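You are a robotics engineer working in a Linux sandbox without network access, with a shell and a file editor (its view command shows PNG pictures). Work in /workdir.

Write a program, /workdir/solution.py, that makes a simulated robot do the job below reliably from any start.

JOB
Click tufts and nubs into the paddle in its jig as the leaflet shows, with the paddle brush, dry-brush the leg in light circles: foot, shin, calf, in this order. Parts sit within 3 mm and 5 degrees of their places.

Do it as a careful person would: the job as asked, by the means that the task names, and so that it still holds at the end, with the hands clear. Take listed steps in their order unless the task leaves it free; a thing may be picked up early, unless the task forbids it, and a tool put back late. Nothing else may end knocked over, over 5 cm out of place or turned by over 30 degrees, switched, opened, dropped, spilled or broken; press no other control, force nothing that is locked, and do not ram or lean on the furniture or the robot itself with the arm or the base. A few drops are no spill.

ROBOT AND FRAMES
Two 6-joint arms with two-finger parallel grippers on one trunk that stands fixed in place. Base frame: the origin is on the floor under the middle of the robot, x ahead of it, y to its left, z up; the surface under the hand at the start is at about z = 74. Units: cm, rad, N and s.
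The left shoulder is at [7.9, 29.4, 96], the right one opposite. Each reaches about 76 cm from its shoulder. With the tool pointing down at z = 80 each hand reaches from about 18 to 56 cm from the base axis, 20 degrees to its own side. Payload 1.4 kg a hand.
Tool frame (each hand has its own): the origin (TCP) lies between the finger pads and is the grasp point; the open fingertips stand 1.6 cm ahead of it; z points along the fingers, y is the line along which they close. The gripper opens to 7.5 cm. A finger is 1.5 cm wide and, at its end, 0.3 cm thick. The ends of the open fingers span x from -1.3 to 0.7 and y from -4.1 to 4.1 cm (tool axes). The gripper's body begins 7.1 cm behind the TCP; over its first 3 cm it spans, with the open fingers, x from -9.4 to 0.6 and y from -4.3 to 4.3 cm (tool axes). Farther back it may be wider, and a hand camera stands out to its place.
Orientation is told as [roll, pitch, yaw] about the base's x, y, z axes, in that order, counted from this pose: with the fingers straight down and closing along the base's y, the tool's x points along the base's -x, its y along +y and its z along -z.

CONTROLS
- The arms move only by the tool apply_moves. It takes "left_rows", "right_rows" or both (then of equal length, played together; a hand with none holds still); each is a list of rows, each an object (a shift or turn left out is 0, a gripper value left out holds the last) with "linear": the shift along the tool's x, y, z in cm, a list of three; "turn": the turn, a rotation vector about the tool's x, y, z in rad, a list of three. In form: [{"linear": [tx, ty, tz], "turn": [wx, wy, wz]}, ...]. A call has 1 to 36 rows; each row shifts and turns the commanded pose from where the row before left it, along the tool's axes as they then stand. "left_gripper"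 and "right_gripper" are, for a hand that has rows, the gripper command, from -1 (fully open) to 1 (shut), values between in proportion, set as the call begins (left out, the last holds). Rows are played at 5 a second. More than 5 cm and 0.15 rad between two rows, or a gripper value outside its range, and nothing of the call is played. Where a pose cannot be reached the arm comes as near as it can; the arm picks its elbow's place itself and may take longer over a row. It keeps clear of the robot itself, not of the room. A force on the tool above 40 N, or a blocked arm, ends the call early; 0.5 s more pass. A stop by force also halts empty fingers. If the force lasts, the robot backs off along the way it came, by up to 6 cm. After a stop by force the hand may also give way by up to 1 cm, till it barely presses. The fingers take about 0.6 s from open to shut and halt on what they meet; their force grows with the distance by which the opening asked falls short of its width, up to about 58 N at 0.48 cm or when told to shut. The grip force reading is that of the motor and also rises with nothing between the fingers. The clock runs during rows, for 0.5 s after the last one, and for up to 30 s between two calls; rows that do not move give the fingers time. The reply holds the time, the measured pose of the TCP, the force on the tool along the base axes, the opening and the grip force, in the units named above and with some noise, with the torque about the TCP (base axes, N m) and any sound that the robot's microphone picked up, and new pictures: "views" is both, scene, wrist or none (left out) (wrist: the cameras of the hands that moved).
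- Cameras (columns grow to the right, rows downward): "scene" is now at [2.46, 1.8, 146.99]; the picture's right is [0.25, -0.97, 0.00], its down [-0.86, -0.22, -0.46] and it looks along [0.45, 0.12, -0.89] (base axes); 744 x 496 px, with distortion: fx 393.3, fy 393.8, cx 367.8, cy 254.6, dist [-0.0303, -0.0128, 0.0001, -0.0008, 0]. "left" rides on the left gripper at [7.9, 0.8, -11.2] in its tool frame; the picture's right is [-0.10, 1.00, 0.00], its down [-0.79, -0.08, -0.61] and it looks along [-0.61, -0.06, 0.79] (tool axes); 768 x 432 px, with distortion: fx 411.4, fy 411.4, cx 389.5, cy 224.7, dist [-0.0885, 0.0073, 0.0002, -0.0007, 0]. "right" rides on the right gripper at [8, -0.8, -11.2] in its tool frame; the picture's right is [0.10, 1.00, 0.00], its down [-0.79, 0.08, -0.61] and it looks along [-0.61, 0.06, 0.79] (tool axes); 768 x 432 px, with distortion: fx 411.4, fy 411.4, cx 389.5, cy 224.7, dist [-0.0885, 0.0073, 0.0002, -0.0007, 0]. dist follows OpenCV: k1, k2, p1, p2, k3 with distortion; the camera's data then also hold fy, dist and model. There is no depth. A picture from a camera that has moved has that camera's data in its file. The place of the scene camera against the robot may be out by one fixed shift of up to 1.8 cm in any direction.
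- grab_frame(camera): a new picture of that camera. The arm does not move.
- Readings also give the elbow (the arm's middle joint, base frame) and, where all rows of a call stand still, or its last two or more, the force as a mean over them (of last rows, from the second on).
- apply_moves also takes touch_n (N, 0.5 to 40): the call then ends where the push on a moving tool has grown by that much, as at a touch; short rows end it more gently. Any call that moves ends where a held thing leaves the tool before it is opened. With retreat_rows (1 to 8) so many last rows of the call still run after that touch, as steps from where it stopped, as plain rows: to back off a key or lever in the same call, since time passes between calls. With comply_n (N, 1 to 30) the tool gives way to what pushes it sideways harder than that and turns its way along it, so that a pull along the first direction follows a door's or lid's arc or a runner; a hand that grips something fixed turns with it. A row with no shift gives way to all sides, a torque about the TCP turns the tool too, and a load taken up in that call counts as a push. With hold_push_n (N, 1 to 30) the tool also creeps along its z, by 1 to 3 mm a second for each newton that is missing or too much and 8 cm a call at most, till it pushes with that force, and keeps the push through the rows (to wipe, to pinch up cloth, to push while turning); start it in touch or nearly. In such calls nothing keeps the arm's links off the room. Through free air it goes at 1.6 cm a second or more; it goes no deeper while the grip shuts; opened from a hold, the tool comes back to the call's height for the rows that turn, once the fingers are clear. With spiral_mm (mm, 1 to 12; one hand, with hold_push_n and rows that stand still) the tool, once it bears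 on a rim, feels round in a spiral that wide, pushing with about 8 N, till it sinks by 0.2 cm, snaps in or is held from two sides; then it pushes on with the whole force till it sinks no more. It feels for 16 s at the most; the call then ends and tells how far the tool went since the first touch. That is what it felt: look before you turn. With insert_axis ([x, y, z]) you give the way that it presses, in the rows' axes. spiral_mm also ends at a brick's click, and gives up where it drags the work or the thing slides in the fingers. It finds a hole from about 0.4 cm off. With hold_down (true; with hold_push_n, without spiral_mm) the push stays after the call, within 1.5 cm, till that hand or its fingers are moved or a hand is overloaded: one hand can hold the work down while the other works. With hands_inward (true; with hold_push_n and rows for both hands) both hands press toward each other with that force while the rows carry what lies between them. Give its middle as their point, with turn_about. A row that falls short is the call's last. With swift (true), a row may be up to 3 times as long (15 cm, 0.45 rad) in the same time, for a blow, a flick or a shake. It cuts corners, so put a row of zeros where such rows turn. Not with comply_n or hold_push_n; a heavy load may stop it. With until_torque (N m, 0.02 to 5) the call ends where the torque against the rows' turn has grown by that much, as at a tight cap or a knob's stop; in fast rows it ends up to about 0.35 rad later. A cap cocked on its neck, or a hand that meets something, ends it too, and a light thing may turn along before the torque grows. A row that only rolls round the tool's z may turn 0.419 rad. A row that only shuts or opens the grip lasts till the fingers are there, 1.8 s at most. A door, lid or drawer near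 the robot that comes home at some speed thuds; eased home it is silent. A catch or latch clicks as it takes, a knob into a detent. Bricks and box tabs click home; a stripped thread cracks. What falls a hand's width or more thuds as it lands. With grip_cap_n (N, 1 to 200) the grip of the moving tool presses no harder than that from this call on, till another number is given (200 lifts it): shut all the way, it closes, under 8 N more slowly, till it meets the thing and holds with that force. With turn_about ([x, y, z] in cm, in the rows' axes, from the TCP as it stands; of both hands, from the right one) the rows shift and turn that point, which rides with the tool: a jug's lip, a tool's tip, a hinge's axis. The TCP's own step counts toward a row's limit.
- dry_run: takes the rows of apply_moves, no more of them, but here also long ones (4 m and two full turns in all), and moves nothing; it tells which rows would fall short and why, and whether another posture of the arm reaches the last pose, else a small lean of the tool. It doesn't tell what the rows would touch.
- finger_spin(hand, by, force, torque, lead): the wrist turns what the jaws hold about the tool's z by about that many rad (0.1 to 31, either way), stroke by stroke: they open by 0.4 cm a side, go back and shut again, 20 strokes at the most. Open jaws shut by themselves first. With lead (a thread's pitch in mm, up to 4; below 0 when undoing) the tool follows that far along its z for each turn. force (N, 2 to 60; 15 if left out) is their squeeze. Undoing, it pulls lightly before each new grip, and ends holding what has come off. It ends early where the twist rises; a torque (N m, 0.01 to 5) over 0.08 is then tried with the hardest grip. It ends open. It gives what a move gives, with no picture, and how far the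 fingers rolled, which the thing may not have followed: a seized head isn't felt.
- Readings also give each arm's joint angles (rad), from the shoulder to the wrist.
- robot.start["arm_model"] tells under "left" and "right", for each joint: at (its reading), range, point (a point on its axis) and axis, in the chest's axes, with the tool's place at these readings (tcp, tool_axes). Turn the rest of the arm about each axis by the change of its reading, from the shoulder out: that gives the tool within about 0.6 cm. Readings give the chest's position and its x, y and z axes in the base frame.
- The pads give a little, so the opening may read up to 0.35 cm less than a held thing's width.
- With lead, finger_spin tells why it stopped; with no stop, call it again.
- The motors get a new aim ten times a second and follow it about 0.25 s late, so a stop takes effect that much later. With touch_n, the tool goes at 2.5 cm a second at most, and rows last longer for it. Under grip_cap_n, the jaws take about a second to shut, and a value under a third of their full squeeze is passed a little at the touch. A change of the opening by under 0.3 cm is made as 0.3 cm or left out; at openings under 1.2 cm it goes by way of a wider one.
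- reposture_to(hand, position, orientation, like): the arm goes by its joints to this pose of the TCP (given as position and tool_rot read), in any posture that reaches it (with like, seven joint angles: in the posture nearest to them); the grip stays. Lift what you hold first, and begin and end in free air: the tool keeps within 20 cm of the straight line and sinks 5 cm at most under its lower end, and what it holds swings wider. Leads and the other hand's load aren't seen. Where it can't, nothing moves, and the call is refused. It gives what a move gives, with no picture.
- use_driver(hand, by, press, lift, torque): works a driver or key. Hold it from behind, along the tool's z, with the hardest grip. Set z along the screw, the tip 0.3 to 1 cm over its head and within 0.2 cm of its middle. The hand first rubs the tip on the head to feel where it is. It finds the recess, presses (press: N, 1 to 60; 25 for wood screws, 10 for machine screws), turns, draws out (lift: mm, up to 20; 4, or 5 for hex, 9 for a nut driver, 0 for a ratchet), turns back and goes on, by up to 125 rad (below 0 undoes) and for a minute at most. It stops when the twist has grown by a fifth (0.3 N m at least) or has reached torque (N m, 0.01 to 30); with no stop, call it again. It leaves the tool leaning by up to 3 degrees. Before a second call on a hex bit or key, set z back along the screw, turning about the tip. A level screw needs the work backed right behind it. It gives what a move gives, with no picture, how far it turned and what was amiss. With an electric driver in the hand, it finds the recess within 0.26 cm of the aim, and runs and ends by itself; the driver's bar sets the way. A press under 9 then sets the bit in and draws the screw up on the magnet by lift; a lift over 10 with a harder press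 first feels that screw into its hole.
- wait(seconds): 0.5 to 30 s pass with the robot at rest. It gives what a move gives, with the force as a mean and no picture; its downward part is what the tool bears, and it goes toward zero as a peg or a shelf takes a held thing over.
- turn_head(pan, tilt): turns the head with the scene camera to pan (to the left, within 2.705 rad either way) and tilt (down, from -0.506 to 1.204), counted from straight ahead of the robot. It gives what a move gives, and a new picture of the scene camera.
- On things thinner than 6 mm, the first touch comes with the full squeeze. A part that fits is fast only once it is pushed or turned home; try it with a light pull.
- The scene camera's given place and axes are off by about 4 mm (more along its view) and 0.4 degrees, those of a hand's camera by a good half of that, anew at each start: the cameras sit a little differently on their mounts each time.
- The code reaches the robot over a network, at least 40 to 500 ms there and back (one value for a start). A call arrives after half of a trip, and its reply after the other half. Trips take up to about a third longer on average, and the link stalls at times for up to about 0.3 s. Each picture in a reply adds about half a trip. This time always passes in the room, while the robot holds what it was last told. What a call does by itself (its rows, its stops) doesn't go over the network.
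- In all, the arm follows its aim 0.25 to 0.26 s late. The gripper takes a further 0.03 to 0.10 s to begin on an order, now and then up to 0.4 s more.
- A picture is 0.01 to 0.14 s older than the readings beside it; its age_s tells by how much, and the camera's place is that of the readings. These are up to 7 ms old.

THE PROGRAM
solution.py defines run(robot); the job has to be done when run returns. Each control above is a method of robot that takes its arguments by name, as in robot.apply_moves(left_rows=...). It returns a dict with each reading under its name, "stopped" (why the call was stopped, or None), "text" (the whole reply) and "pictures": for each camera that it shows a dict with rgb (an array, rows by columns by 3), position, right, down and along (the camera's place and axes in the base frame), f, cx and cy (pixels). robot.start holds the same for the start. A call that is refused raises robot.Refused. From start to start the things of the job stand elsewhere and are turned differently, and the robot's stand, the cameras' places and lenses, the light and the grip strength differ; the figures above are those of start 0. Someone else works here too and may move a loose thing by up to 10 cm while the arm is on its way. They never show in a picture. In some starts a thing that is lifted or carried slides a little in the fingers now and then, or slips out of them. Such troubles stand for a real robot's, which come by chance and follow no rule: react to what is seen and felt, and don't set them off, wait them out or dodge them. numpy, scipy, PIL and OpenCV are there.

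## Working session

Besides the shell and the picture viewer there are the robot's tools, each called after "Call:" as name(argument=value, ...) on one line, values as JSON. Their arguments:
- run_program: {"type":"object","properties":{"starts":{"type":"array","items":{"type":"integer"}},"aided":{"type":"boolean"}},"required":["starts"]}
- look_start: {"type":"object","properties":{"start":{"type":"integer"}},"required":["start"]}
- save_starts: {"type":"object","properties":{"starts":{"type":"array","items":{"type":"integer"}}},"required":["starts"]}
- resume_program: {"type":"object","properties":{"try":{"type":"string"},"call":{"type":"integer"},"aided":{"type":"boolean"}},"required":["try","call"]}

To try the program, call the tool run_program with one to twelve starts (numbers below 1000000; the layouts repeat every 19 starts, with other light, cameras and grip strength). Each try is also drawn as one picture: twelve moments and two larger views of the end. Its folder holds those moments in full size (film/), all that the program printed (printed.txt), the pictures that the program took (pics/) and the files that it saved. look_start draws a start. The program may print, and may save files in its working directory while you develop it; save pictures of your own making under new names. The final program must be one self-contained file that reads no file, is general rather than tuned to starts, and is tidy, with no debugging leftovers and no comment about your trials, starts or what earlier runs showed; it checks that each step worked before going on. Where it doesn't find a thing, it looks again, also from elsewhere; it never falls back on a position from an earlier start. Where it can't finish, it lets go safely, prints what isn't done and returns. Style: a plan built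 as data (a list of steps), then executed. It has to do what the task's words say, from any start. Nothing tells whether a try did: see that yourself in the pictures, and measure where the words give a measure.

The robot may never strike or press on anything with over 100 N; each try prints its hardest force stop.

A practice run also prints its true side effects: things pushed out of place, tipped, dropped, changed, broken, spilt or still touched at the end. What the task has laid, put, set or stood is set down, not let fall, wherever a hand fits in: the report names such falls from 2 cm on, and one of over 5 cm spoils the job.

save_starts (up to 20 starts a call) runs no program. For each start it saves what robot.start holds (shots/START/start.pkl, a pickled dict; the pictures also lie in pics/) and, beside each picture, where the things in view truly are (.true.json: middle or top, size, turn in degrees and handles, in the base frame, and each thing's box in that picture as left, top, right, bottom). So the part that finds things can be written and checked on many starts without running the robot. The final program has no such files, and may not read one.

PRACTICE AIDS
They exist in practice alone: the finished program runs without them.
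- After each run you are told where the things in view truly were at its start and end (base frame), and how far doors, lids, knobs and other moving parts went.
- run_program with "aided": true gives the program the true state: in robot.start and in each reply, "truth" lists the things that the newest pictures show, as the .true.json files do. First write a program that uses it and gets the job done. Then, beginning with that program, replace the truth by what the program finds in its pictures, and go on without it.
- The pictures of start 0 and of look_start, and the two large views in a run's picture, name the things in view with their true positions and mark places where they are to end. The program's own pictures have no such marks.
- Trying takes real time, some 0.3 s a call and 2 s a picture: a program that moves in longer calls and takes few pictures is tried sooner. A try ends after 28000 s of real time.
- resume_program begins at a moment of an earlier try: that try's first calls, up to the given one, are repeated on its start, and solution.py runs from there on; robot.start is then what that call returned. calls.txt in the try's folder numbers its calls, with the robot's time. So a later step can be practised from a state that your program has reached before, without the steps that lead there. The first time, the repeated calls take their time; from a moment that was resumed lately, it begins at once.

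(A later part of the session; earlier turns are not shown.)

```bash
cd /workdir && cat dev/p5_assembly.py dev/p6_brush.py
```

```text
# ---------------------------------------------------------------- clicking the parts in

CARRY_Z = 83.3    # a carried part's foot clears the fitted tufts at this height


def grip_on(kind, heading, tilt, depth=1.0, beyond=0.0):
    """The tool's pose in the frame of an upright part, with the fingertips so deep below its top
    and so far beyond its axis."""
    axes = tool_axes(heading, tilt)
    return pose(UP * (HEIGHT[kind] - depth) - axes @ (FINGERTIP + (beyond, 0, 0)), axes)


def least_tilt(arm, place):
    """The hand leans outward the more, the farther it has to reach."""
    for tilt in np.arange(0.28, 0.8, 0.03):
        goal = pose(place) @ grip_on("pale", arm.bearing(place), tilt)
        if arm.reaches(raised(goal, 3)):
            return tilt
    return 9.0


def finger_room(tool, opening, parts):
    """The least gap between the fingers and some upright parts."""
    shares = np.linspace(0, 1, 12)[:, None, None]
    room = 9.0
    for solid in finger_solids(opening)[:3:2]:
        lower, upper = solid.points[:4], solid.points[4:]
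        rungs = (lower + shares * (upper - lower))[:, None]
        points = apply(tool, rungs[..., :2, :] + shares * (rungs[..., 2:, :] - rungs[..., :2, :])).reshape(-1, 3)
        for part in parts:
            local = apply(inverse(part.frame), points)
            room = min(room, np.maximum(norm(local[:, :2], axis=1) - WIDTH[part.kind] / 2,
                                        local[:, 2] - HEIGHT[part.kind]).min())
    return room


def seat(bench, hole):
    """The pose of a part that is home in a hole."""
    return bench.paddle.frame @ pose((*HOLES[hole], -PEG))


def choose_part(bench, kind, hole):
    """The part, arm and tilt for a hole, such that the hands need lean little for the whole kind."""
    parts = [p for p in bench.parts if p.kind == kind and p.holder is None]
    holes = [h for k, h in LEAFLET if k == kind and h not in bench.filled]
    at_parts, at_holes = (np.array([[least_tilt(arm, frame[:3, 3]) for arm in bench.arms] for frame in frames])
                          for frames in ([p.frame for p in parts], [seat(bench, h) for h in holes]))
    tilts = np.maximum(at_holes[:, None], at_parts)
    costs = tilts + [0.06 * (arm is not (bench.viewer or bench.left)) for arm in bench.arms]
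    row = holes.index(hole)
    column = dict(zip(*linear_sum_assignment(costs.min(2) ** 6)))[row]
    side = costs[row, column].argmin()
    if tilts[row, column, side] > 1:
        raise Failed("the part is out of reach")
    return parts[column], bench.arms[side], tilts[row, column, side]


def way_in(bench, arm, kind, hole, tilt):
    """The heading and the grip that leave the fingers most room between the fitted parts."""
    home = pose(seat(bench, hole)[:3, 3])
    near = [part for part in bench.filled.values() if norm(part.frame[:3, 3] - home[:3, 3]) < 3.5]
    options = []
    for aside in np.arange(-0.75, 0.76, 0.125):
        heading = arm.bearing(home[:3, 3]) + aside
        if aside == 0 or arm.reaches(raised(home @ grip_on(kind, heading, tilt), 2)):
            for depth, beyond in product((1.0, 1.2) if kind == "nub" else (0.8, 1.0), (-0.35, -0.15, 0.1, 0.3)):
                room = finger_room(home @ grip_on(kind, heading, tilt, depth, beyond), WIDTH[kind] + 0.2, near)
                merit = min(room, 0.5) + 0.3 * depth - 0.2 * abs(aside) - 0.2 * abs(beyond - 0.1)
                options.append((merit, heading, (tilt, depth, beyond)))
    return max(options)[1:]


def must_look(bench, arm):
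    if not bench.look(arm):
        arm.rise(2).play(views="wrist")
        if not bench.look(arm):
            raise Failed("the hand camera doesn't find the board")


def survey(bench, side):
    """Looks at the rack from above, to learn how far an arm's readings are off."""
    arm = getattr(bench, side)
    park(bench, bench.other(arm))
    place = np.array([-7, -10 if arm is bench.left else -24, PLATE_Z + 7])
    above = pose(place) @ grip_on("pale", arm.bearing(place), least_tilt(arm, place))
    for height in (5, 1):
        arm.to(raised(above, height), 0.8).pause().play(views="wrist")
        must_look(bench, arm)


def pick(bench, arm, part, heading, grip):
    """Takes an upright part out of its socket."""
    goal = pose(part.frame[:3, 3]) @ grip_on(part.kind, heading, *grip)
    above = raised(goal, CARRY_Z - part.frame[2, 3])
    if bench.viewer is not arm:
        park(bench, bench.other(arm))
        arm.to(above).pause().play(views="wrist")
        must_look(bench, arm)
    arm.to(above, 0.8).to(raised(goal, 2.3), 0.3).pause().play(3.6, views="wrist")
    must_look(bench, arm)
    if bench.fit_part(part, level(0.1, 0), 3).support < 0.3:
        raise Failed("the part is not in its socket")
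    for attempt in range(4):
        arm.nudge(goal).play(views="wrist")
        must_look(bench, arm)
        if norm(arm.miss(goal) @ goal[:3, :3] * (1, 0.7, 0.8)) < 0.16 + 0.04 * attempt:
            break
    arm.pause(2).play(0, views="wrist")
    must_look(bench, arm)
    fit = bench.fit_part(part, (np.array([0.06, 0.06, 0.01]), np.array([0.03, 0.03, 0])), 3)
    if abs(arm.opening + 0.2 - WIDTH[part.kind]) > 0.35:
        raise Failed("the fingers missed the part")
    part.put(fit.frame, arm)
    arm.rise(1, 0.12).rise(CARRY_Z - fit.frame[2, 3] - 0.5).pause()


def check_held(bench, part):
    """Looks whether the part has slid in the fingers."""
    arm = part.holder
    if arm.opening < 0.8:
        raise Failed("the part slipped out")
    lever = part.frame[:3, 3] - apply(arm.frame, FINGERTIP - (0, 0, 0.5))
    sight = part.frame[:3, 3] - arm.camera[:3, 3]
    across = arm.frame[:3, 1]
    upward = np.cross(sight, across) / norm(sight)
    axes = np.array([upward, across, np.cross(upward, across)]).T
    fit = bench.fit_part(part, (np.array([0.1, 0.05, 0.005]), np.array([0.02, 0.005, 0.02]), axes, lever), 9)
    if fit.support > 0.5:
        part.put(fit.frame, arm)


def over_hole(bench, part, hole, heading, height):
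    """The tool pose that holds the part upright with its foot so high above its seat."""
    axis = part.offset[:3, 2]
    axes = tool_axes(heading, np.arctan2(-axis[0], -axis[2]))
    axes = rot(np.cross(axes @ axis, UP)) @ axes
    return pose(seat(bench, hole)[:3, 3] + UP * height - axes @ part.offset[:3, 3], axes)


def insert(bench, arm, part, hole, heading):
    """Lowers the held part into its hole and presses till it clicks."""
    def goal(height):
        return over_hole(bench, part, hole, heading, height)

    def play(**options):
        """Returns where the part's foot then is, from its seat."""
        arm.play(views="wrist", **options)
        must_look(bench, arm)
        check_held(bench, part)
        return -arm.miss(goal(0), part.offset[:3, 3])

    def lower(height, pace=0.15):
        arm.nudge(goal(height), part.offset[:3, 3], pace)
        return play()

    clicks = bench.link.clicks
    arm.to(goal(CARRY_Z - FACE_Z + PEG), 0.8).pause().to(goal(3.4), 0.25).pause()
    play()
    for _ in range(3):
        lower(1.7)
        for attempt, height in enumerate((1.25, 1.15, 1.1, 1.05, 1.05, 1.05)):
            if norm(lower(height)[:2]) < 0.08 + 0.015 * attempt:
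                break
        if lower(-0.2, 0.07)[2] < PEG - 0.25:
            break
        arm.pause(4)
        if play(hold_push_n=16, spiral_mm=4, insert_axis=(-arm.frame[2, :3]).tolist())[2] < PEG - 0.25:
            break
    else:
        raise Failed("the peg doesn't find its hole")
    for _ in range(3):
        at_rest = arm.read
        for force, wiggle in ((14, 0), (5, 3), (4, 5)):
            if bench.link.clicks == clicks:
                arm.press(-UP * np.clip(30 - arm.push, 0, force), 0.08)
                for way in np.array([(1, 0, 0), (-2, 0, 0), (1, 1, 0), (0, -2, 0), (0, 1, 0)])[:5 * wiggle]:
                    arm.press(wiggle * way, 0.3)
                arm.pause()
                play()
        arm.queue(at_rest, 0.3).play()
        arm.play(WIDTH[part.kind] + 0.3)
        if bench.link.clicks > clicks:
            break
        arm.pause(2).play(0)
    part.put(seat(bench, hole), bench.paddle)
    arm.rise(1.5, 0.15).rise(4).pause().play(views="wrist")
    must_look(bench, arm)
    return bench.link.clicks > clicks


def click_in(bench, kind, hole):
    part, arm, tilt = choose_part(bench, kind, hole)
    heading, grip = way_in(bench, arm, kind, hole, tilt)
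    pick(bench, arm, part, arm.bearing(part.frame[:3, 3]), grip)
    if not insert(bench, arm, part, hole, heading):
        print("NO CLICK")
    bench.filled[hole] = part


# ---------------------------------------------------------------- handling the brush

HANDLE_Z = -0.8                       # the handle's middle, from the paddle's face
ROUND_HANDLE = 5.0                    # the opening with which a hand comes to the handle
FACE_DOWN = rot([np.pi, 0, 0])

# Tool poses in the paddle's frame, the way from which the hand comes, and the opening it reads.
# The back grip leans far, so the soft wrist cushions the bristles and doesn't dig them in.
Grip = namedtuple("Grip", "tool way width")
FACE_GRIP = Grip(pose((-15.0, 0, HANDLE_Z), tool_axes(0, 0.4)), UP, 2.34)
BACK_GRIP = Grip(pose((-13.5, 0, HANDLE_Z), FACE_DOWN @ tool_axes(np.pi, -0.75)), -UP, 2.34)
NECK_GRIP = Grip(pose((-7.3, 0, HANDLE_Z), rot([-np.pi / 2, 0, 0])), np.array([0, -1, 0]), 1.5)


def holding(brush, grip, distance=0.0):
    """The tool's pose for a grip on the brush at a pose, or so far short of it."""
    return brush @ pose(grip.way * distance) @ grip.tool


def meeting_place(bench, pitch):
    """The brush's pose at which the hands pass it to each other, with its head pitched down."""
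    axes = rot(UP * -0.6) @ rot([-0.25, 0, 0]) @ rot([0, pitch, 0])
    return bench.right.base @ pose(bench.right.pivots[0] + (34, 38, 6.5), axes) @ pose(-NECK_GRIP.tool[:3, 3])


def carry(bench, frame, pace=0.6):
    """Queues a move of the held brush to a pose."""
    return bench.paddle.holder.to(frame @ inverse(bench.paddle.offset), pace)


def find_brush(bench, arm, reaches=(45, 9)):
    """Corrects from a hand's picture where the held brush is."""
    bench.view, bench.viewer = bench.link.view(arm.side), arm
    brush = bench.paddle
    solids = bench.brush_solids(arm.camera[:3, 3])
    hands = bench.other(arm).fingers + arm.fingers
    middle = start = brush.frame @ pose((-10, 0, HANDLE_Z))
    for reach in reaches:
        fit = bench.fit(placed(solids, middle @ inverse(start)), middle, (0.5, 0.03), reach, front=hands)
        middle = fit.frame
    if fit.support > 0.5:
        brush.put(middle @ inverse(start) @ brush.frame, brush.holder)
    return fit.support > 0.5


def close_on_handle(bench, arm, grip):
    """Grips the handle; then the hand that held it before lets go."""
    brush, giver = bench.paddle, bench.paddle.holder
    arm.pause(2).play(0)
    if abs(arm.opening - grip.width) > 0.35:
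        raise Failed(f"the {arm.side} hand missed the handle")
    brush.put(brush.frame, arm)
    if giver:
        giver.play(ROUND_HANDLE)


def take_brush(bench):
    arm, brush = bench.left, bench.paddle
    park(bench, bench.right)
    for height, pace in ((8, 0.8), (3, 0.4)):
        arm.to(raised(brush.frame @ FACE_GRIP.tool, height), pace).pause().play(ROUND_HANDLE, views="wrist")
        must_look(bench, arm)
    arm.nudge(brush.frame @ FACE_GRIP.tool).play(views="wrist")
    must_look(bench, arm)
    close_on_handle(bench, arm, FACE_GRIP)
    arm.rise(2, 0.15).rise(3).pause().play(views="wrist")
    bench.look(arm)
    find_brush(bench, arm, (12, 6))


def turn_over(bench, old, new):
    """The right hand takes the brush by its neck and swings it over for the left to grip anew."""
    left, right, brush = bench.left, bench.right, bench.paddle
    flat, hanging = meeting_place(bench, 0), meeting_place(bench, 1.8)
    start, end = (flat, hanging) if old is FACE_GRIP else (hanging, flat)
    left.rise(8, 0.8)
    carry(bench, start).pause().play()
    right.to(holding(brush.frame, NECK_GRIP, 16)).to(holding(brush.frame, NECK_GRIP, 6), 0.5).pause().play(ROUND_HANDLE, views="both")
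    right.nudge(holding(brush.frame, NECK_GRIP), pace=0.3).play(views="both")
    close_on_handle(bench, right, NECK_GRIP)
    left.to(holding(brush.frame, old, 4), 0.4).pause().to(holding(flat @ pose((-10, 0, 0)), FACE_GRIP, 3), 0.7).play(views="wrist")
    carry(bench, end).pause().play()
    for distance in (None, 4):
        if distance:
            left.to(holding(brush.frame, new, distance), 0.6).pause()
        left.play(views="wrist")
        if not find_brush(bench, left):
            raise Failed("the brush is not to be seen in the right hand")
    for _ in range(3):
        left.nudge(holding(brush.frame, new), pace=0.3).play(views="both")
        find_brush(bench, left, (9,))
        if norm(left.miss(holding(brush.frame, new))) < 0.3:
            break
    close_on_handle(bench, left, new)
    right.to(holding(brush.frame, NECK_GRIP, 5), 0.4).to(holding(brush.frame, NECK_GRIP, 16)).play()
    park(bench, right)
```

```bash
cd /workdir && cat dev/p7_leg.py dev/p9_plan.py dev/z_debug.py dev/r0.py dev/e7.py dev/build.sh
```

```text
# ---------------------------------------------------------------- brushing the leg

BRISTLES = np.array([0.5, 0, HEIGHT["pale"] - PEG])    # the middle of their ends, in the paddle's frame


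def fit_leg(bench, leg, reaches):
    """Corrects where the leg lies, and how the hand stands above it, from the newest picture."""
    arm = bench.viewer
    tool, shown = arm.frame, pose()
    for reach in reaches:
        fit = bench.fit(placed(LEG, shown @ leg), tool, (1, 0.04), reach, front=bench.layers()[2], spacing=6.0)
        shown = fit.frame @ inverse(tool) @ shown
    if fit.support > 0.65:
        seen = shown @ leg
        bench.leg = pose((*seen[:2, 3], SKIN_Z), rot(UP * heading_of(seen[:3, 0])))
        arm.correct(bench.leg @ inverse(seen) @ tool)
    return fit.support > 0.65


def look_at_leg(bench):
    arm = bench.left
    bench.view, bench.viewer = bench.link.view(arm.side), arm
    return fit_leg(bench, bench.leg, (12, 6)) or fit_leg(bench, bench.leg, (33, 12, 6))


def brushing(bench, patch, height, ahead=0.0):
    """The brush's pose with its bristles level, so high above a patch and so far past it."""
    spot = apply(bench.leg, PATCHES[patch])
    axes = rot(UP * (bench.left.bearing(spot) - 1.05)) @ FACE_DOWN
    return pose(spot + UP * height + axes @ ((ahead, 0, 0) - BRISTLES), axes)


def find_leg(bench):
    for view, board in overviews(bench):
        bench.leg = leg_in(view, board)
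        if bench.leg is not None:
            return
    raise Failed("the leg is not to be seen")


# ---------------------------------------------------------------- the plan

PLAN = (
    [("find the board", find_board, ())]
    + [(f"check the {side} hand against the board", survey, (side,)) for side in ("right", "left")]
    + [(f"click a {kind} part into the {hole} hole", click_in, (kind, hole)) for kind, hole in LEAFLET]
)


def run(robot):
    bench = Bench(robot)
    for index, (title, step, arguments) in enumerate(PLAN):
        try:
            step(bench, *arguments)
        except Failed as trouble:
            print(f"Could not {title}: {trouble}.")
            print("Not done: " + "; ".join(entry[0] for entry in PLAN[index:]) + ".")
            return
    print("Done.")


# ======== DEV ONLY
import pickle, traceback, time, io, sys
np.set_printoptions(precision=2, suppress=True, linewidth=200, formatter={'float': lambda x: '%.2f' % x})
_LOG = []; _OUT = []; _B = []
def note(*a): _OUT.append(' '.join(str(round(x, 2)) if isinstance(x, float) else str(x) for x in a))
def _wrap(owner, name, after=None, before=None):
    d = globals() if owner is None else None
    if d is not None and name not in d: return
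    f = d[name] if d is not None else getattr(owner, name)
    def g(*a, **k):
        pre = before(*a, **k) if before else None
        r = f(*a, **k)
        if after: after(r, pre, *a, **k)
        return r
    if d is not None: d[name] = g
    else: setattr(owner, name, g)
def _strip(r):
    return {**r, 'pictures': {c: {k: v for k, v in p.items() if k != 'rgb'} for c, p in r['pictures'].items()}}
_N = [0]
def _call(r, pre, link, control, **k):
    _LOG.append((control, k, _strip(r))); _N[0] += len(r['pictures'])
    sides = [s for s in ('left', 'right') if s + '_rows' in k]
    extra = [l for l in r['text'].split('\n') if not l.startswith(('left_', 'right_', 'chest', 'head', 'clock', 'left joints', 'right joints')) and l not in ('done', 'taken', 'moved')]
    note('  #%d p%d t%.1f' % (len(_LOG) - 1, _N[0], r['clock']), control if not sides else '', *['%s%d open %.2f F%s' % (s[0].upper(), len(k[s + '_rows']), r[s + '_opening'], r[s + '_ft_force']) for s in sides], ' | '.join(extra)[:300])
_wrap(Link, '__call__', _call)
_wrap(Arm, 'correct', before=lambda a, seen: note('      fix', apply(seen, FINGERTIP) - apply(a.frame, FINGERTIP), np.degrees(gap(a.frame, seen)[3:]), 'tip', apply(seen, FINGERTIP), 'sup', _S[0]))
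_S = [0]
def _fit(r, pre, *a, **k): _S[0] = r.support
_wrap(View, 'fit', _fit)
_wrap(Arm, 'miss', lambda r, pre, a, *x: 'miss' in _OUT[-1] or note('      miss', r))
_wrap(Bench, 'look', lambda r, pre, b, a: r or note('      LOOK FAILED', _S[0]))
_wrap(Bench, '__init__', lambda r, pre, b, robot: _B.append(b))
_wrap(Bench, 'fit_part', lambda r, pre, b, p, *x: note('      part', p.kind, r.support, gap(p.frame, r.frame) * [1, 1, 1, 57, 57, 57], 'paddle', gap(IN_JIG, b.paddle.frame)[[0, 1, 5]] * [1, 1, 57]))
_wrap(None, 'pick', before=lambda b, a, p, *x: note('PICK', a.side, p.kind, p.frame[:3, 3], np.hstack(x)))
_wrap(None, 'insert', lambda r, *a: note('INSERTED', r), before=lambda b, a, p, *x: note('INSERT', *x))
def _step(title, f):
    def g(b, *a):
        note('==', title); return f(b, *a)
    return g
_run = run
def run(robot):
    global PLAN
    PLAN = [(t, _step(t, f), a) for t, f, a in PLAN]
    _LOG.append(('start', {}, _strip(robot.start))); _N[0] = 2
    try: _run(robot)
    except Exception:
        note(traceback.format_exc()); print(traceback.format_exc()[-600:])
    finally:
        if type(robot).__name__ != 'Replay':
            pickle.dump(_LOG, open('log.pkl', 'wb')); open('notes.txt', 'w').write('\n'.join(_OUT) + '\n')

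def tr(b):
    T=b.link.reply.get('truth',[])
    for t in T:
        if t['name']=='paddle brush':
            F=inverse(b.left.base)@b.paddle.frame; d=np.subtract(t['centre'],t['handles'][0])
            note('      TRUTH',t['centre'],t['tilt'],t['foot_top_z'],'dir',d/norm(d),'mine',apply(b.paddle.frame,(-7.0,0,-.8)),round(float(np.degrees(angle_between(F[:3,2],UP))),1),F[:3,0]); break
def assume(b):
    b.parts=[Thing(k,pose()) for k,h in LEAFLET]
    for p,(k,h) in zip(b.parts,LEAFLET): p.put(seat(b,h),b.paddle); b.filled[h]=p
def _fb(r,pre,b,a,*x): note('      BRUSH',r,_S[0],gap(pose((-10,0,0)),inverse(pre)@b.paddle.frame@pose((-10,0,0)))*[1,1,1,57,57,57]); tr(b)
_wrap(None,'find_brush',_fb,lambda b,*x:b.paddle.frame)
_wrap(None,'close_on_handle',lambda r,pre,b,a,g:note('      GRIP',gap(g.tool,inverse(b.paddle.offset))*[1,1,1,57,57,57]),lambda b,*x:tr(b))

def hgt(b): return float(apply(b.paddle.frame,BRISTLES)[2]-SKIN_Z)
def lag(b): return apply(b.left.read@b.paddle.offset,BRISTLES)-apply(b.left.command@b.paddle.offset,BRISTLES)
def st(b,v='both',look=False,**o):
    L=b.left; L.play(views=v,**o); ok=look and look_at_leg(b)
    T=[t['foot_top_z'][0] for t in b.link.reply.get('truth',[]) if 'tuft' in t['name']]
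    note('      H',ok,hgt(b),'at',apply(inverse(b.leg)@b.paddle.frame,BRISTLES)[:2],'lag',lag(b),'q',np.round((L.aim-L.joints)*1000).astype(int),'tilt',b.paddle.frame[2,:2]*57.3,(min(T),max(T)) if T else '')
    if v!='none': tr(b)
def hover(b,name):
    L=b.left
    carry(b,brushing(b,name,7,11)).pause(); st(b,look=True)
    carry(b,brushing(b,name,5)).pause()
    carry(b,pose((2.8,0,0))@brushing(b,name,3),.3).pause(); st(b,look=True)
def down(b,more):
    L=b.left; L.rise(-1).pause(); st(b,'none'); l0=lag(b)[2]
    for k in range(12):
        L.rise(-0.5).pause(); st(b,'wrist')
        if lag(b)[2]-l0>0.2: break
    L.rise(lag(b)[2]-l0-more).pause(); st(b)
def arc(b,a0,n):
    A=a0+np.arange(n+1)*np.pi/12
    for d in np.diff(2.8*np.c_[np.cos(A),np.sin(A),A*0],axis=0): b.left.shift(d,1)
def away(b,name):
    b.left.rise(5); carry(b,brushing(b,name,7,11)).pause(); st(b,look=True)
def circ(b,r,n,per,sign=1):
    b.left.shift(np.array([r-2.8,0,0]),.3)
    A=sign*np.arange(n*per+1)*2*np.pi/per
    for d in np.diff(r*np.c_[np.cos(A),np.sin(A),A*0],axis=0): b.left.shift(d,1)
    b.left.shift(np.array([2.8-r,0,0]),.3); st(b,'none')
def exp(b):
    L=b.left
    carry(b,brushing(b,'foot',14,5))
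    hover(b,'foot'); down(b,2.0); circ(b,2.8,6,12); circ(b,3.6,2,18); circ(b,2.2,3,12,-1)
    for k in range(8): arc(b,k*np.pi/4,3); st(b,'none')
    away(b,'foot')
    hover(b,'shin'); down(b,2.0); circ(b,2.8,6,12); L.rise(-.8); circ(b,2.8,3,12);
    for k in range(8): arc(b,k*np.pi/4,3); st(b,'none')
    away(b,'shin')
def put_back(b):
    L=b.left
    for h in (10,4):
        carry(b,raised(IN_JIG,h)).pause().play(views='wrist'); b.look(L); find_brush(b,L,(12,6))
    for h in (2,1.5,-.1):
        L.nudge(raised(IN_JIG,h)@inverse(b.paddle.offset),b.paddle.offset[:3,3]).play(views='wrist'); b.look(L); find_brush(b,L,(6,))
    L.play(ROUND_HANDLE); L.rise(6).play(views='both'); tr(b)
PLAN=PLAN[:1]+[('assume',assume,())]+PLAN[1:3]+[('leg',find_leg,()),('take',take_brush,()),('turn',turn_over,(FACE_GRIP,BACK_GRIP)),('exp',exp,()),('turn',turn_over,(BACK_GRIP,FACE_GRIP)),('put',put_back,())]
#!/bin/bash
# build.sh [extra dev files...]  -> solution.py ; "final" for no debug tail
cd /workdir
cat dev/p[0-9]_*.py > solution.py
if [ "$1" != final ]; then cat dev/z_debug.py "$@" >> solution.py; fi
python3 -c "exec(open('solution.py').read())" && wc -l solution.py
mkdir -p old; cp solution.py old/sol_$(date +%H%M%S).py
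```

```bash
cd /workdir && ls runs | tail -8; ls runs/014*/pics | wc -l; cat dev/replay.py dev/rb.py dev/mock.py dev/o.sh dev/ed.py; dev/o.sh 014_start34 '== exp' '== turn' | head -70
```

```text
009_start35
009_start36
010_start0
010_start15
011_start34
012_start34
013_start34
014_start34
142
"""load(run) -> log with pictures; replay(run, upto) -> (namespace, bench) state just after call #upto was processed (old code of that run)."""
import pickle, glob, json, numpy as np, sys, time
from PIL import Image
class Lazy(dict):
    def __missing__(s,k):
        if k!='rgb': raise KeyError(k)
        return np.array(Image.open(s['file']).convert('RGB'))
def load(run):
    d=f'/workdir/runs/{run}'; L=pickle.load(open(d+'/log.pkl','rb'))
    F={c:sorted(glob.glob(f'{d}/pics/*_{c}.png')) for c in ('left','right','scene')}
    for c,k,r in L:
        for cam in r['pictures']: r['pictures'][cam]=Lazy(r['pictures'][cam],file=F[cam].pop(0) if F[cam] else None)
    return L
class Stop(BaseException): pass
class Replay:
    class Refused(Exception): pass
    def __init__(s,L,upto,hook=None): s.L,s.i,s.upto,s.start,s.hook=L,0,upto,L[0][2],hook
    def __getattr__(s,n):
        def f(**k):
            if s.hook: s.hook(s.i)
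            if s.i>=min(s.upto,len(s.L)-1): raise Stop
            s.i+=1; return s.L[s.i][2]
        return f
def replay(run,upto=9999,code=None,hook=None):
    G={}; exec(compile(open(code or f'/workdir/runs/{run}/solution.py').read(),code or f'/workdir/runs/{run}/solution.py','exec'),G)
    R=Replay(load(run),upto,hook and (lambda i:hook(i,G)))
    try: G['run'](R); hook and hook(R.i,G)
    except Stop: pass
    return G,G['_B'][0]
def draw(G,b,solids=None,s=2,crop=(140,0,640,300)):
    import cv2
    v=b.view; scene=G['placed'](solids or sum(b.layers(),[]),G['inverse'](b.viewer.camera))
    o=v.outline(scene,4,'board'); t,c=v.edges(o,2)
    im=cv2.resize(v.rgb,None,fx=s,fy=s,interpolation=cv2.INTER_CUBIC)
    for p,q,k in zip(o.pixels,t,c):
        cv2.circle(im,tuple(np.round((p+.5)*s-.5).astype(int).tolist()),1,(0,255,0) if k and np.linalg.norm(p-q)<1.5 else (255,0,0),-1)
    return im[int(crop[1]*s):int(crop[3]*s),int(crop[0]*s):int(crop[2]*s)][::-1,::-1]
def sheet(ims,cols=2,out='/workdir/v/a.png'):
    while len(ims)%cols: ims=ims+[ims[0]*0]
    Image.fromarray(np.vstack([np.hstack(ims[i:i+cols]) for i in range(0,len(ims),cols)])).save(out)
if __name__=='__main__':   # replay.py cols scale crop|full run:call,call ...
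    cols,sc=int(sys.argv[1]),float(sys.argv[2]); crop=(0,0,768,432) if sys.argv[3]=='full' else tuple(map(int,sys.argv[3].split(','))); ims=[]
    for a in sys.argv[4:]:
        run,c=a.split(':'); c=list(map(int,c.split(',')))
        replay(run,max(c),hook=lambda i,G: i in c and ims.append(draw(G,G['_B'][0],None,sc,crop)))
    sheet(ims,cols)
"""rb.py cols scale code|- run:call,call : overlays of the brush (call may end in r for the right camera)"""
import sys; sys.path.insert(0,'/workdir/dev'); from replay import *
import warnings; warnings.simplefilter('ignore')
ims=[]
def show(G,side):
    b=G['_B'][0]; a=getattr(b,side); m=G['masking']; keep=b.view,b.viewer; b.view,b.viewer=G['View'](b.link.reply['pictures'][side]),a
    ims.append(draw(G,b,(G['placed'](G['LEG'],b.leg) if getattr(b,'leg',None) is not None else [])+b.brush_solids(a.camera[:3,3])+b.other(a).fingers+m(a.fingers),float(sys.argv[2]),(0,0,768,432)))
    b.view,b.viewer=keep
for a in sys.argv[4:]:
    run,c=a.split(':'); c=c.split(',')
    replay(run,max(int(x.strip('r')) for x in c),code=None if sys.argv[3]=='-' else sys.argv[3],hook=lambda i,G: [show(G,s) for s,e in (('left',''),('right','r')) if str(i)+e in c])
sheet(ims,int(sys.argv[1]))
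"""kinematic dry run of the brush steps: no pictures; prints clearances. usage: mock.py cx cy"""
import sys; sys.path.insert(0,'/workdir/dev'); from replay import *
exec(open('/workdir/solution.py').read())
from scipy.spatial import cKDTree
class M:
    class Refused(Exception): pass
    def __init__(s): s.start=dict(load('010_start0')[0][2]); s.start.pop('truth',0); s.r=dict(s.start); s.rows=0
    def apply_moves(s,**k):
        side='left' if 'left_rows' in k else 'right'; a=getattr(b,side); T=a.read; o=b.other(a); keep=a.joints
        if side+'_gripper' in k: s.r[side+'_opening']=max(3.75*(1-k[side+'_gripper']),2.34 if side=='left' else 1.5); b.link.reply[side+'_opening']=s.r[side+'_opening']
        lo=far=mg=hh=bh=99; xm=-99
        for row in k[side+'_rows']:
            T=T@moved(pose(),np.r_[row['linear'],row.get('turn',[0,0,0])]); a.joints=a.solve(T,a.joints)[0]
            P=np.vstack([x.points[::3] for x in b.brush_solids(UP*200)]); H=hand(a)
            mine=np.vstack([H,P]) if b.paddle.holder is a else H
            lo=min(lo,mine[:,2].min()); xm=max(xm,mine[:,0].max()); mg=min(mg,(a.joints-a.limits[:,0]).min(),(a.limits[:,1]-a.joints).min())
            hh=min(hh,cKDTree(hand(o)).query(H)[0].min())
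            if b.paddle.holder: bh=min(bh,cKDTree(hand(b.other(b.paddle.holder))).query(P)[0].min())
        s.rows+=len(k[side+'_rows'])
        print('  %s rows %d low %.1f xmax %.1f margin %.2f hands %.1f brush-other %.1f'%(side,len(k[side+'_rows']),lo,xm,mg,hh,bh),a.joints)
        s.r[side+'_position']=T[:3,3]; s.r[side+'_tool_rot']=Rotation.from_matrix(T[:3,:3]@TOOL_DOWN).as_euler('xyz'); s.r[side+'_joint angles']=np.insert(a.joints,2,0); s.r['text']=''
        return dict(s.r)
def hand(a):
    P=[]
    for x in finger_solids(a.opening):
        p=x.points; P.append((p[:,None,None]+np.linspace(0,1,7)[:,None]*(p[None,:,None]-p[:,None,None])).reshape(-1,3))
    P.append(np.array(list(product((6.5,9.5),(-2,2),(-13,-10)))))
    return apply(a.frame,np.vstack(P))
b=Bench(M()); C=list(map(float,sys.argv[1:3]))
for a in b.arms: a.base=pose((-C[0],-C[1],0))
Bench.look=lambda *a:True; find_brush=look_at_leg=lambda *a:True
assume(b); b.leg=pose((-6.9,29,SKIN_Z))
for a in b.arms: park(b,a)
exec(sys.argv[3])
#!/bin/bash
# o.sh RUN 'start regex' ['end regex']
awk "/$2/,/${3:-ZZZZ}/" /workdir/runs/$1/notes.txt | grep -v "miss" | cut -c1-240 | sed 's/  */ /g; s/ p[0-9]* t[0-9.]*//; s/ open 2.3[0-9]//; s/H False/H/' | tr '\n' ' ' | sed 's/ #/\n#/g; s/  */ /g'
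def sub(path,old,new):
    t=open('/workdir/dev/'+path).read(); assert t.count(old)==1,(t.count(old),old[:60]); open('/workdir/dev/'+path,'w').write(t.replace(old,new))
def between(path,a,b,new):
    t=open('/workdir/dev/'+path).read(); assert t.count(a)==1,(t.count(a),a); i=t.index(a); j=t.index(b,i+len(a)) if b else len(t); open('/workdir/dev/'+path,'w').write(t[:i]+new+t[j:])
== exp 
#33 L36 F[0.2, -1.0, 0.5] 
#34 L1 F[-1.1, -0.2, 0.2] fix [-0.05 -0.13 0.26] [0.81 -0.28 -0.00] tip [-9.07 15.00 88.48] sup 1.0 H True 6.48 at [4.55 -25.23] lag [-0.29 0.24 -0.70] q [ -4 7 13 -29 -39 11] tilt [-2.82 -0.55] (85.5, 86.1) TRUTH [45.2, 25.4, 89.7] 176 [87.9, 91.5] dir [0.49 -0.87 -0.07] mine [-6.31 10.25 89.41] 177.1 [0.47 -0.88 -0.05] 
#35 L10 F[-2.9, -1.7, 0.2] fix [-0.07 -0.00 -0.05] [0.02 -0.76 -0.00] tip [-11.82 24.79 84.30] sup 1.0 H True 2.64 at [1.89 -15.62] lag [-0.33 0.04 -0.43] q [ -5 10 4 -10 -30 3] tilt [-1.33 -0.58] (81.8, 82.2) TRUTH [42.7, 35.2, 85.8] 177 [84.3, 87.2] dir [0.50 -0.86 -0.03] mine [-9.06 20.07 85.38] 178.6 [0.47 -0.88 -0.02] 
#36 L2 F[-0.4, 1.3, 0.4] H 1.52 at [1.91 -15.55] lag [-0.31 0.11 -0.55] q [ -5 4 10 -13 -31 5] tilt [-1.33 -0.41] (80.7, 81.1) 
#37 L2 F[-1.2, -1.7, 0.1] H 1.08 at [1.90 -15.58] lag [-0.32 0.08 -0.50] q [ -5 4 11 -16 -31 5] tilt [-1.28 -0.32] (80.3, 80.6) TRUTH [42.7, 35.3, 84.2] 177 [82.7, 85.6] dir [0.49 -0.87 -0.03] mine [-9.04 20.12 83.81] 178.7 [0.47 -0.88 -0.02] 
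#38 L2 F[-0.5, 0.3, -0.6] H 0.59 at [1.92 -15.56] lag [-0.29 0.10 -0.48] q [ -5 7 8 -12 -30 5] tilt [-1.33 -0.53] (79.8, 80.2) TRUTH [42.7, 35.3, 83.7] 177 [82.2, 85.2] dir [0.49 -0.87 -0.05] mine [-9.03 20.13 83.33] 178.6 [0.47 -0.88 -0.02] 
#39 L2 F[-0.6, -1.2, 0.8] H 0.18 at [1.90 -15.55] lag [-0.32 0.11 -0.41] q [ -4 5 13 -19 -30 7] tilt [-1.20 -0.40] (79.4, 79.7) TRUTH [42.7, 35.3, 83.3] 177 [81.8, 84.7] dir [0.49 -0.87 -0.03] mine [-9.04 20.15 82.90] 178.7 [0.47 -0.88 -0.02] 
#40 L2 F[-0.5, -0.6, 1.6] H -0.17 at [1.93 -15.62] lag [-0.28 0.05 -0.24] q [ -5 11 10 -21 -28 4] tilt [-1.16 -0.39] (79.1, 79.4) TRUTH [42.7, 35.2, 82.9] 177 [81.5, 84.4] dir [0.48 -0.88 -0.05] mine [-9.02 20.09 82.55] 178.8 [0.47 -0.88 -0.02] 
#41 L2 F[-1.9, 2.7, 4.5] H -0.47 at [2.38 -16.01] lag [0.04 -0.42 1.14] q [ -6 11 15 -45 13 5] tilt [1.34 -0.06] (79.2, 79.3) TRUTH [43.0, 34.9, 82.5] 179 [81.4, 83.5] dir [0.50 -0.86 0.02] mine [-8.70 19.78 81.92] 178.7 [0.48 -0.88 0.02] 
#42 L36 F[-3.7, -2.8, 3.1] 
#43 L36 F[-3.7, -3.2, 4.2] 
#44 L2 F[-2.0, -3.8, 2.6] H -0.55 at [2.54 -16.09] lag [0.16 -0.52 1.09] q [ -5 4 6 -28 26 -1] tilt [2.04 -0.09] (79.1, 79.4) 
#45 L36 F[-0.8, -3.4, 2.3] 
#46 L2 F[2.9, -0.2, 1.6] H -0.61 at [2.94 -15.91] lag [0.57 -0.35 1.10] q [-10 9 6 -15 25 -20] tilt [1.66 -0.27] (79.1, 79.4) 
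#47 L36 F[-2.1, 2.8, 3.0] 
#48 L2 F[-3.8, -0.1, 2.6] H -0.55 at [1.87 -16.39] lag [-0.51 -0.80 0.98] q [ -2 4 5 -48 18 26] tilt [1.95 0.09] (79.1, 79.5) 
#49 L3 F[-0.6, -3.6, 2.1] H -0.64 at [2.04 -13.91] lag [0.49 -0.18 0.82] q [ -8 9 5 -11 16 -15] tilt [1.51 -0.60] (79.2, 79.5) 
#50 L3 F[2.8, 2.5, 0.9] H -0.52 at [0.33 -13.01] lag [0.69 0.05 0.68] q [ -7 1 13 -9 17 -21] tilt [1.97 -0.53] (79.2, 79.5) 
#51 L3 F[2.3, 3.1, 0.1] H -0.47 at [-1.97 -14.07] lag [0.31 -0.07 0.51] q [ -5 2 9 -16 9 -12] tilt [2.04 -0.28] (79.2, 79.5) 
#52 L3 F[0.6, 4.7, 0.0] H -0.48 at [-3.28 -16.10] lag [-0.19 -0.12 0.48] q [ 2 2 11 -30 2 15] tilt [1.87 -0.64] (79.1, 79.4) 
#53 L3 F[-1.2, 4.6, 0.2] H -0.45 at [-2.61 -18.13] lag [-0.31 -0.31 0.75] q [ 3 0 15 -44 10 29] tilt [1.97 -0.60] (79.1, 79.5) 
#54 L3 F[-4.0, 0.1, 3.7] H -0.54 at [-0.84 -19.16] lag [-0.47 -0.70 0.97] q [ -1 9 4 -44 16 27] tilt [1.72 -0.34] (79.1, 79.4) 
#55 L3 F[-5.0, -2.4, 3.7] H -0.61 at [1.18 -18.23] lag [-0.38 -0.69 1.05] q [ -3 9 9 -48 16 25] tilt [1.50 -0.28] (79.1, 79.4) 
#56 L3 F[-0.7, -4.0, 2.7] H -0.68 at [2.45 -16.09] lag [0.08 -0.50 0.95] q [ -6 7 6 -29 18 -2] tilt [1.58 -0.00] (79.1, 79.4) 
#57 L9 F[2.7, 2.8, 1.2] fix [0.12 -0.00 -0.07] [0.01 0.80 -0.00] tip [-9.56 15.27 87.99] sup 1.0 H True 6.23 at [3.96 -25.04] lag [-0.48 0.08 -0.70] q [ 1 -3 5 -22 -24 17] tilt [-1.72 1.16] (86.0, 86.1) TRUTH [44.7, 25.7, 89.5] 179 [88.5, 90.5] dir [0.49 -0.87 -0.02] mine [-6.74 10.58 89.02] 177.9 [0.48 -0.88 -0.03] 
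#58 L6 F[-2.0, -2.9, 0.6] fix [-0.05 0.04 0.05] [-0.24 -0.33 0.00] tip [-10.86 26.39 88.13] sup 0.99 H True 6.41 at [5.96 -11.36] lag [-0.57 -0.20 -0.81] q [ -3 6 3 -27 -34 18] tilt [-1.54 0.26] (86.2, 86.3) TRUTH [44.8, 37.8, 89.7] 179 [88.7, 90.7] dir [0.75 -0.66 -0.02] mine [-6.68 22.85 89.18] 178.4 [0.74 -0.68 -0.03] 
#59 L10 F[-1.6, -2.4, -1.0] fix [-0.01 0.05 0.07] [-0.55 -0.13 0.00] tip [-16.21 33.88 84.43] sup 0.9 H True 2.79 at [0.76 -3.68] lag [-0.31 -0.17 -0.41] q [ -7 14 0 -7 -29 6] tilt [-1.20 0.15] (82.5, 82.6) TRUTH [39.5, 45.3, 86.0] 179 [85.0, 87.0] dir [0.75 -0.66 -0.02] mine [-12.03 30.36 85.51] 178.8 [0.74 -0.67 -0.02] 
#60 L2 F[-1.4, -2.2, 0.2] H 1.82 at [0.76 -3.55] lag [-0.30 -0.04 -0.39] q [ -5 9 9 -14 -29 7] tilt [-1.15 0.32] (81.5, 81.6) 
#61 L2 F[-0.5, -2.3, 0.3] H 1.31 at [0.73 -3.60] lag [-0.34 -0.08 -0.40] q [ -4 10 4 -11 -28 8] tilt [-1.08 0.29] (81.0, 81.1) TRUTH [39.6, 45.4, 84.5] 179 [83.5, 85.5] dir [0.75 -0.66 -0.02] mine [-12.06 30.45 84.02] 178.9 [0.74 -0.67 -0.02] 
#62 L2 F[-1.6, -2.8, 0.3] H 0.79 at [0.69 -3.48] lag [-0.37 0.05 -0.44] q [ -2 6 10 -18 -30 8] tilt [-1.10 0.54] (80.5, 80.5) TRUTH [39.6, 45.4, 84.0] 179 [83.0, 84.9] dir [0.75 -0.66 0.00] mine [-12.09 30.57 83.50] 178.8 [0.74 -0.67 -0.02] 
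#63 L2 F[0.0, -0.3, 0.3] H 0.26 at [0.77 -3.53] lag [-0.28 -0.01 -0.44] q [ -5 9 7 -11 -30 6] tilt [-1.21 0.28] (79.9, 80.1) TRUTH [39.6, 45.4, 83.5] 179 [82.5, 84.5] dir [0.75 -0.66 0.00] mine [-12.01 30.51 82.98] 178.8 [0.74 -0.67 -0.02] 
#64 L2 F[-0.6, -2.8, -0.4] H -0.15 at [0.76 -3.57] lag [-0.30 -0.05 -0.36] q [ -5 9 9 -18 -29 7] tilt [-1.09 0.46] (79.5, 79.6) TRUTH [39.6, 45.4, 83.0] 179 [82.0, 84.0] dir [0.75 -0.66 -0.02] mine [-12.02 30.49 82.56] 178.8 [0.74 -0.67 -0.02] 
#65 L2 F[-0.6, 0.1, 0.7] H -0.5 at [0.74 -3.61] lag [-0.33 -0.10 -0.22] q [ -3 11 7 -20 -25 9] tilt [-0.86 0.47] (79.2, 79.2) TRUTH [39.6, 45.3, 82.6] 179 [81.7, 83.6] dir [0.75 -0.66 -0.02] mine [-12.06 30.45 82.18] 179.0 [0.74 -0.67 -0.02] 
#66 L2 F[-1.3, -0.2, 2.4] H -0.56 at [1.00 -3.71] lag [-0.10 -0.24 0.24] q [ -5 13 5 -21 -10 5] tilt [-0.04 0.45] (79.2, 79.2) TRUTH [39.7, 45.3, 82.5] 180 [81.6, 83.4] dir [0.75 -0.66 0.00] mine [-11.86 30.36 82.02] 179.6 [0.74 -0.67 -0.00] 
#67 L2 F[-3.0, 1.9, 6.0] H -0.7 at [1.46 -3.77] lag [0.26 -0.40 1.48] q [ -3 15 8 -37 28 8] tilt [2.17 0.40] (79.1, 79.6) TRUTH [40.0, 45.2, 82.3] 176 [80.6, 84.1] dir [0.76 -0.64 0.07] mine [-11.55 30.31 81.59] 177.8 [0.75 -0.66 0.04] 
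#68 L36 F[-2.7, -3.4, 3.9] 
#69 L36 F[-2.9, -4.3, 4.6] 
#70 L2 F[0.1, -4.0, 1.5] H -0.96 at [1.34 -4.02] lag [0.15 -0.64 1.21] q [ -6 14 0 -27 24 14] tilt [1.94 0.09] (79.1, 79.8) 
#71 L36 F[-4.2, -2.5, 4.4] 
#72 L3 F[-2.3, -3.7, 2.8] H -1.79 at [1.32 -4.24] lag [0.15 -0.87 1.15] q [-10 10 5 -35 23 18] tilt [2.00 0.38] (79.1, 80.4) 
#73 L3 F[1.0, -3.9, 2.4] H -1.81 at [1.09 -1.65] lag [0.70 -0.18 1.04] q [-12 9 6 -10 24 -15] tilt [2.00 0.24] (79.1, 80.4) 
#74 L3 F[0.5, -2.8, 2.1] H -1.8 at [-0.68 -0.48] lag [0.82 0.32 0.81] q [-11 3 14 -4 20 -22] tilt [2.04 0.04] (79.1, 80.4) 
#75 L3 F[1.9, 1.9, 0.5] H -1.72 at [-2.58 -1.28] lag [0.79 0.43 0.66] q [ -9 -1 16 -2 21 -21] tilt [2.41 -0.06] (79.1, 80.4) 
#76 L3 F[0.5, 2.6, -0.1] H -1.94 at [-3.98 -3.84] lag [0.19 -0.07 0.30] q [ -8 5 9 -18 -2 -10] tilt [1.70 0.80] (78.8, 80.1) 
#77 L3 F[-3.8, 4.1, -0.2] H -1.89 at [-3.53 -6.00] lag [-0.14 -0.34 0.48] q [ -1 5 10 -31 2 19] tilt [1.83 0.28] (78.8, 80.1) 
#78 L3 F[-4.0, 1.0, 0.7] H -1.66 at [-1.66 -7.01] lag [-0.17 -0.70 1.01] q [ 0 7 8 -45 18 32] tilt [2.24 0.34] (79.1, 80.4) 
#79 L3 F[-4.4, -3.7, 4.0] H -1.83 at [0.15 -6.31] lag [-0.24 -0.93 1.06] q [ -2 10 3 -42 20 38] tilt [1.94 0.08] (79.1, 80.4) 
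#80 L3 F[-1.2, -4.1, 1.9] H -1.85 at [1.35 -4.19] lag [0.18 -0.82 1.12] q [-10 15 -3 -25 21 10] tilt [1.80 0.29] (79.1, 80.4) 
#81 L9 F[1.7, 3.0, 0.0] fix [0.03 -0.06 -0.11] [0.41 0.21 0.00] tip [-10.81 26.09 87.97] sup 0.99 H True 6.29 at [5.99 -11.72] lag [-0.11 -0.35 -0.55] q [-10 -7 8 -14 -16 5] tilt [-1.36 0.34] (87.5, 88.4) TRUTH [44.7, 37.6, 90.5] 172 [87.9, 93.1] dir [0.73 -0.66 0.14] mine [-6.63 22.56 89.03] 178.6 [0.74 -0.68 -0.02] == turn 
```

```bash
cd /workdir && python3 dev/rb.py 2 1 - 014_start34:34,57,58,81
```

```text
(no output)
```

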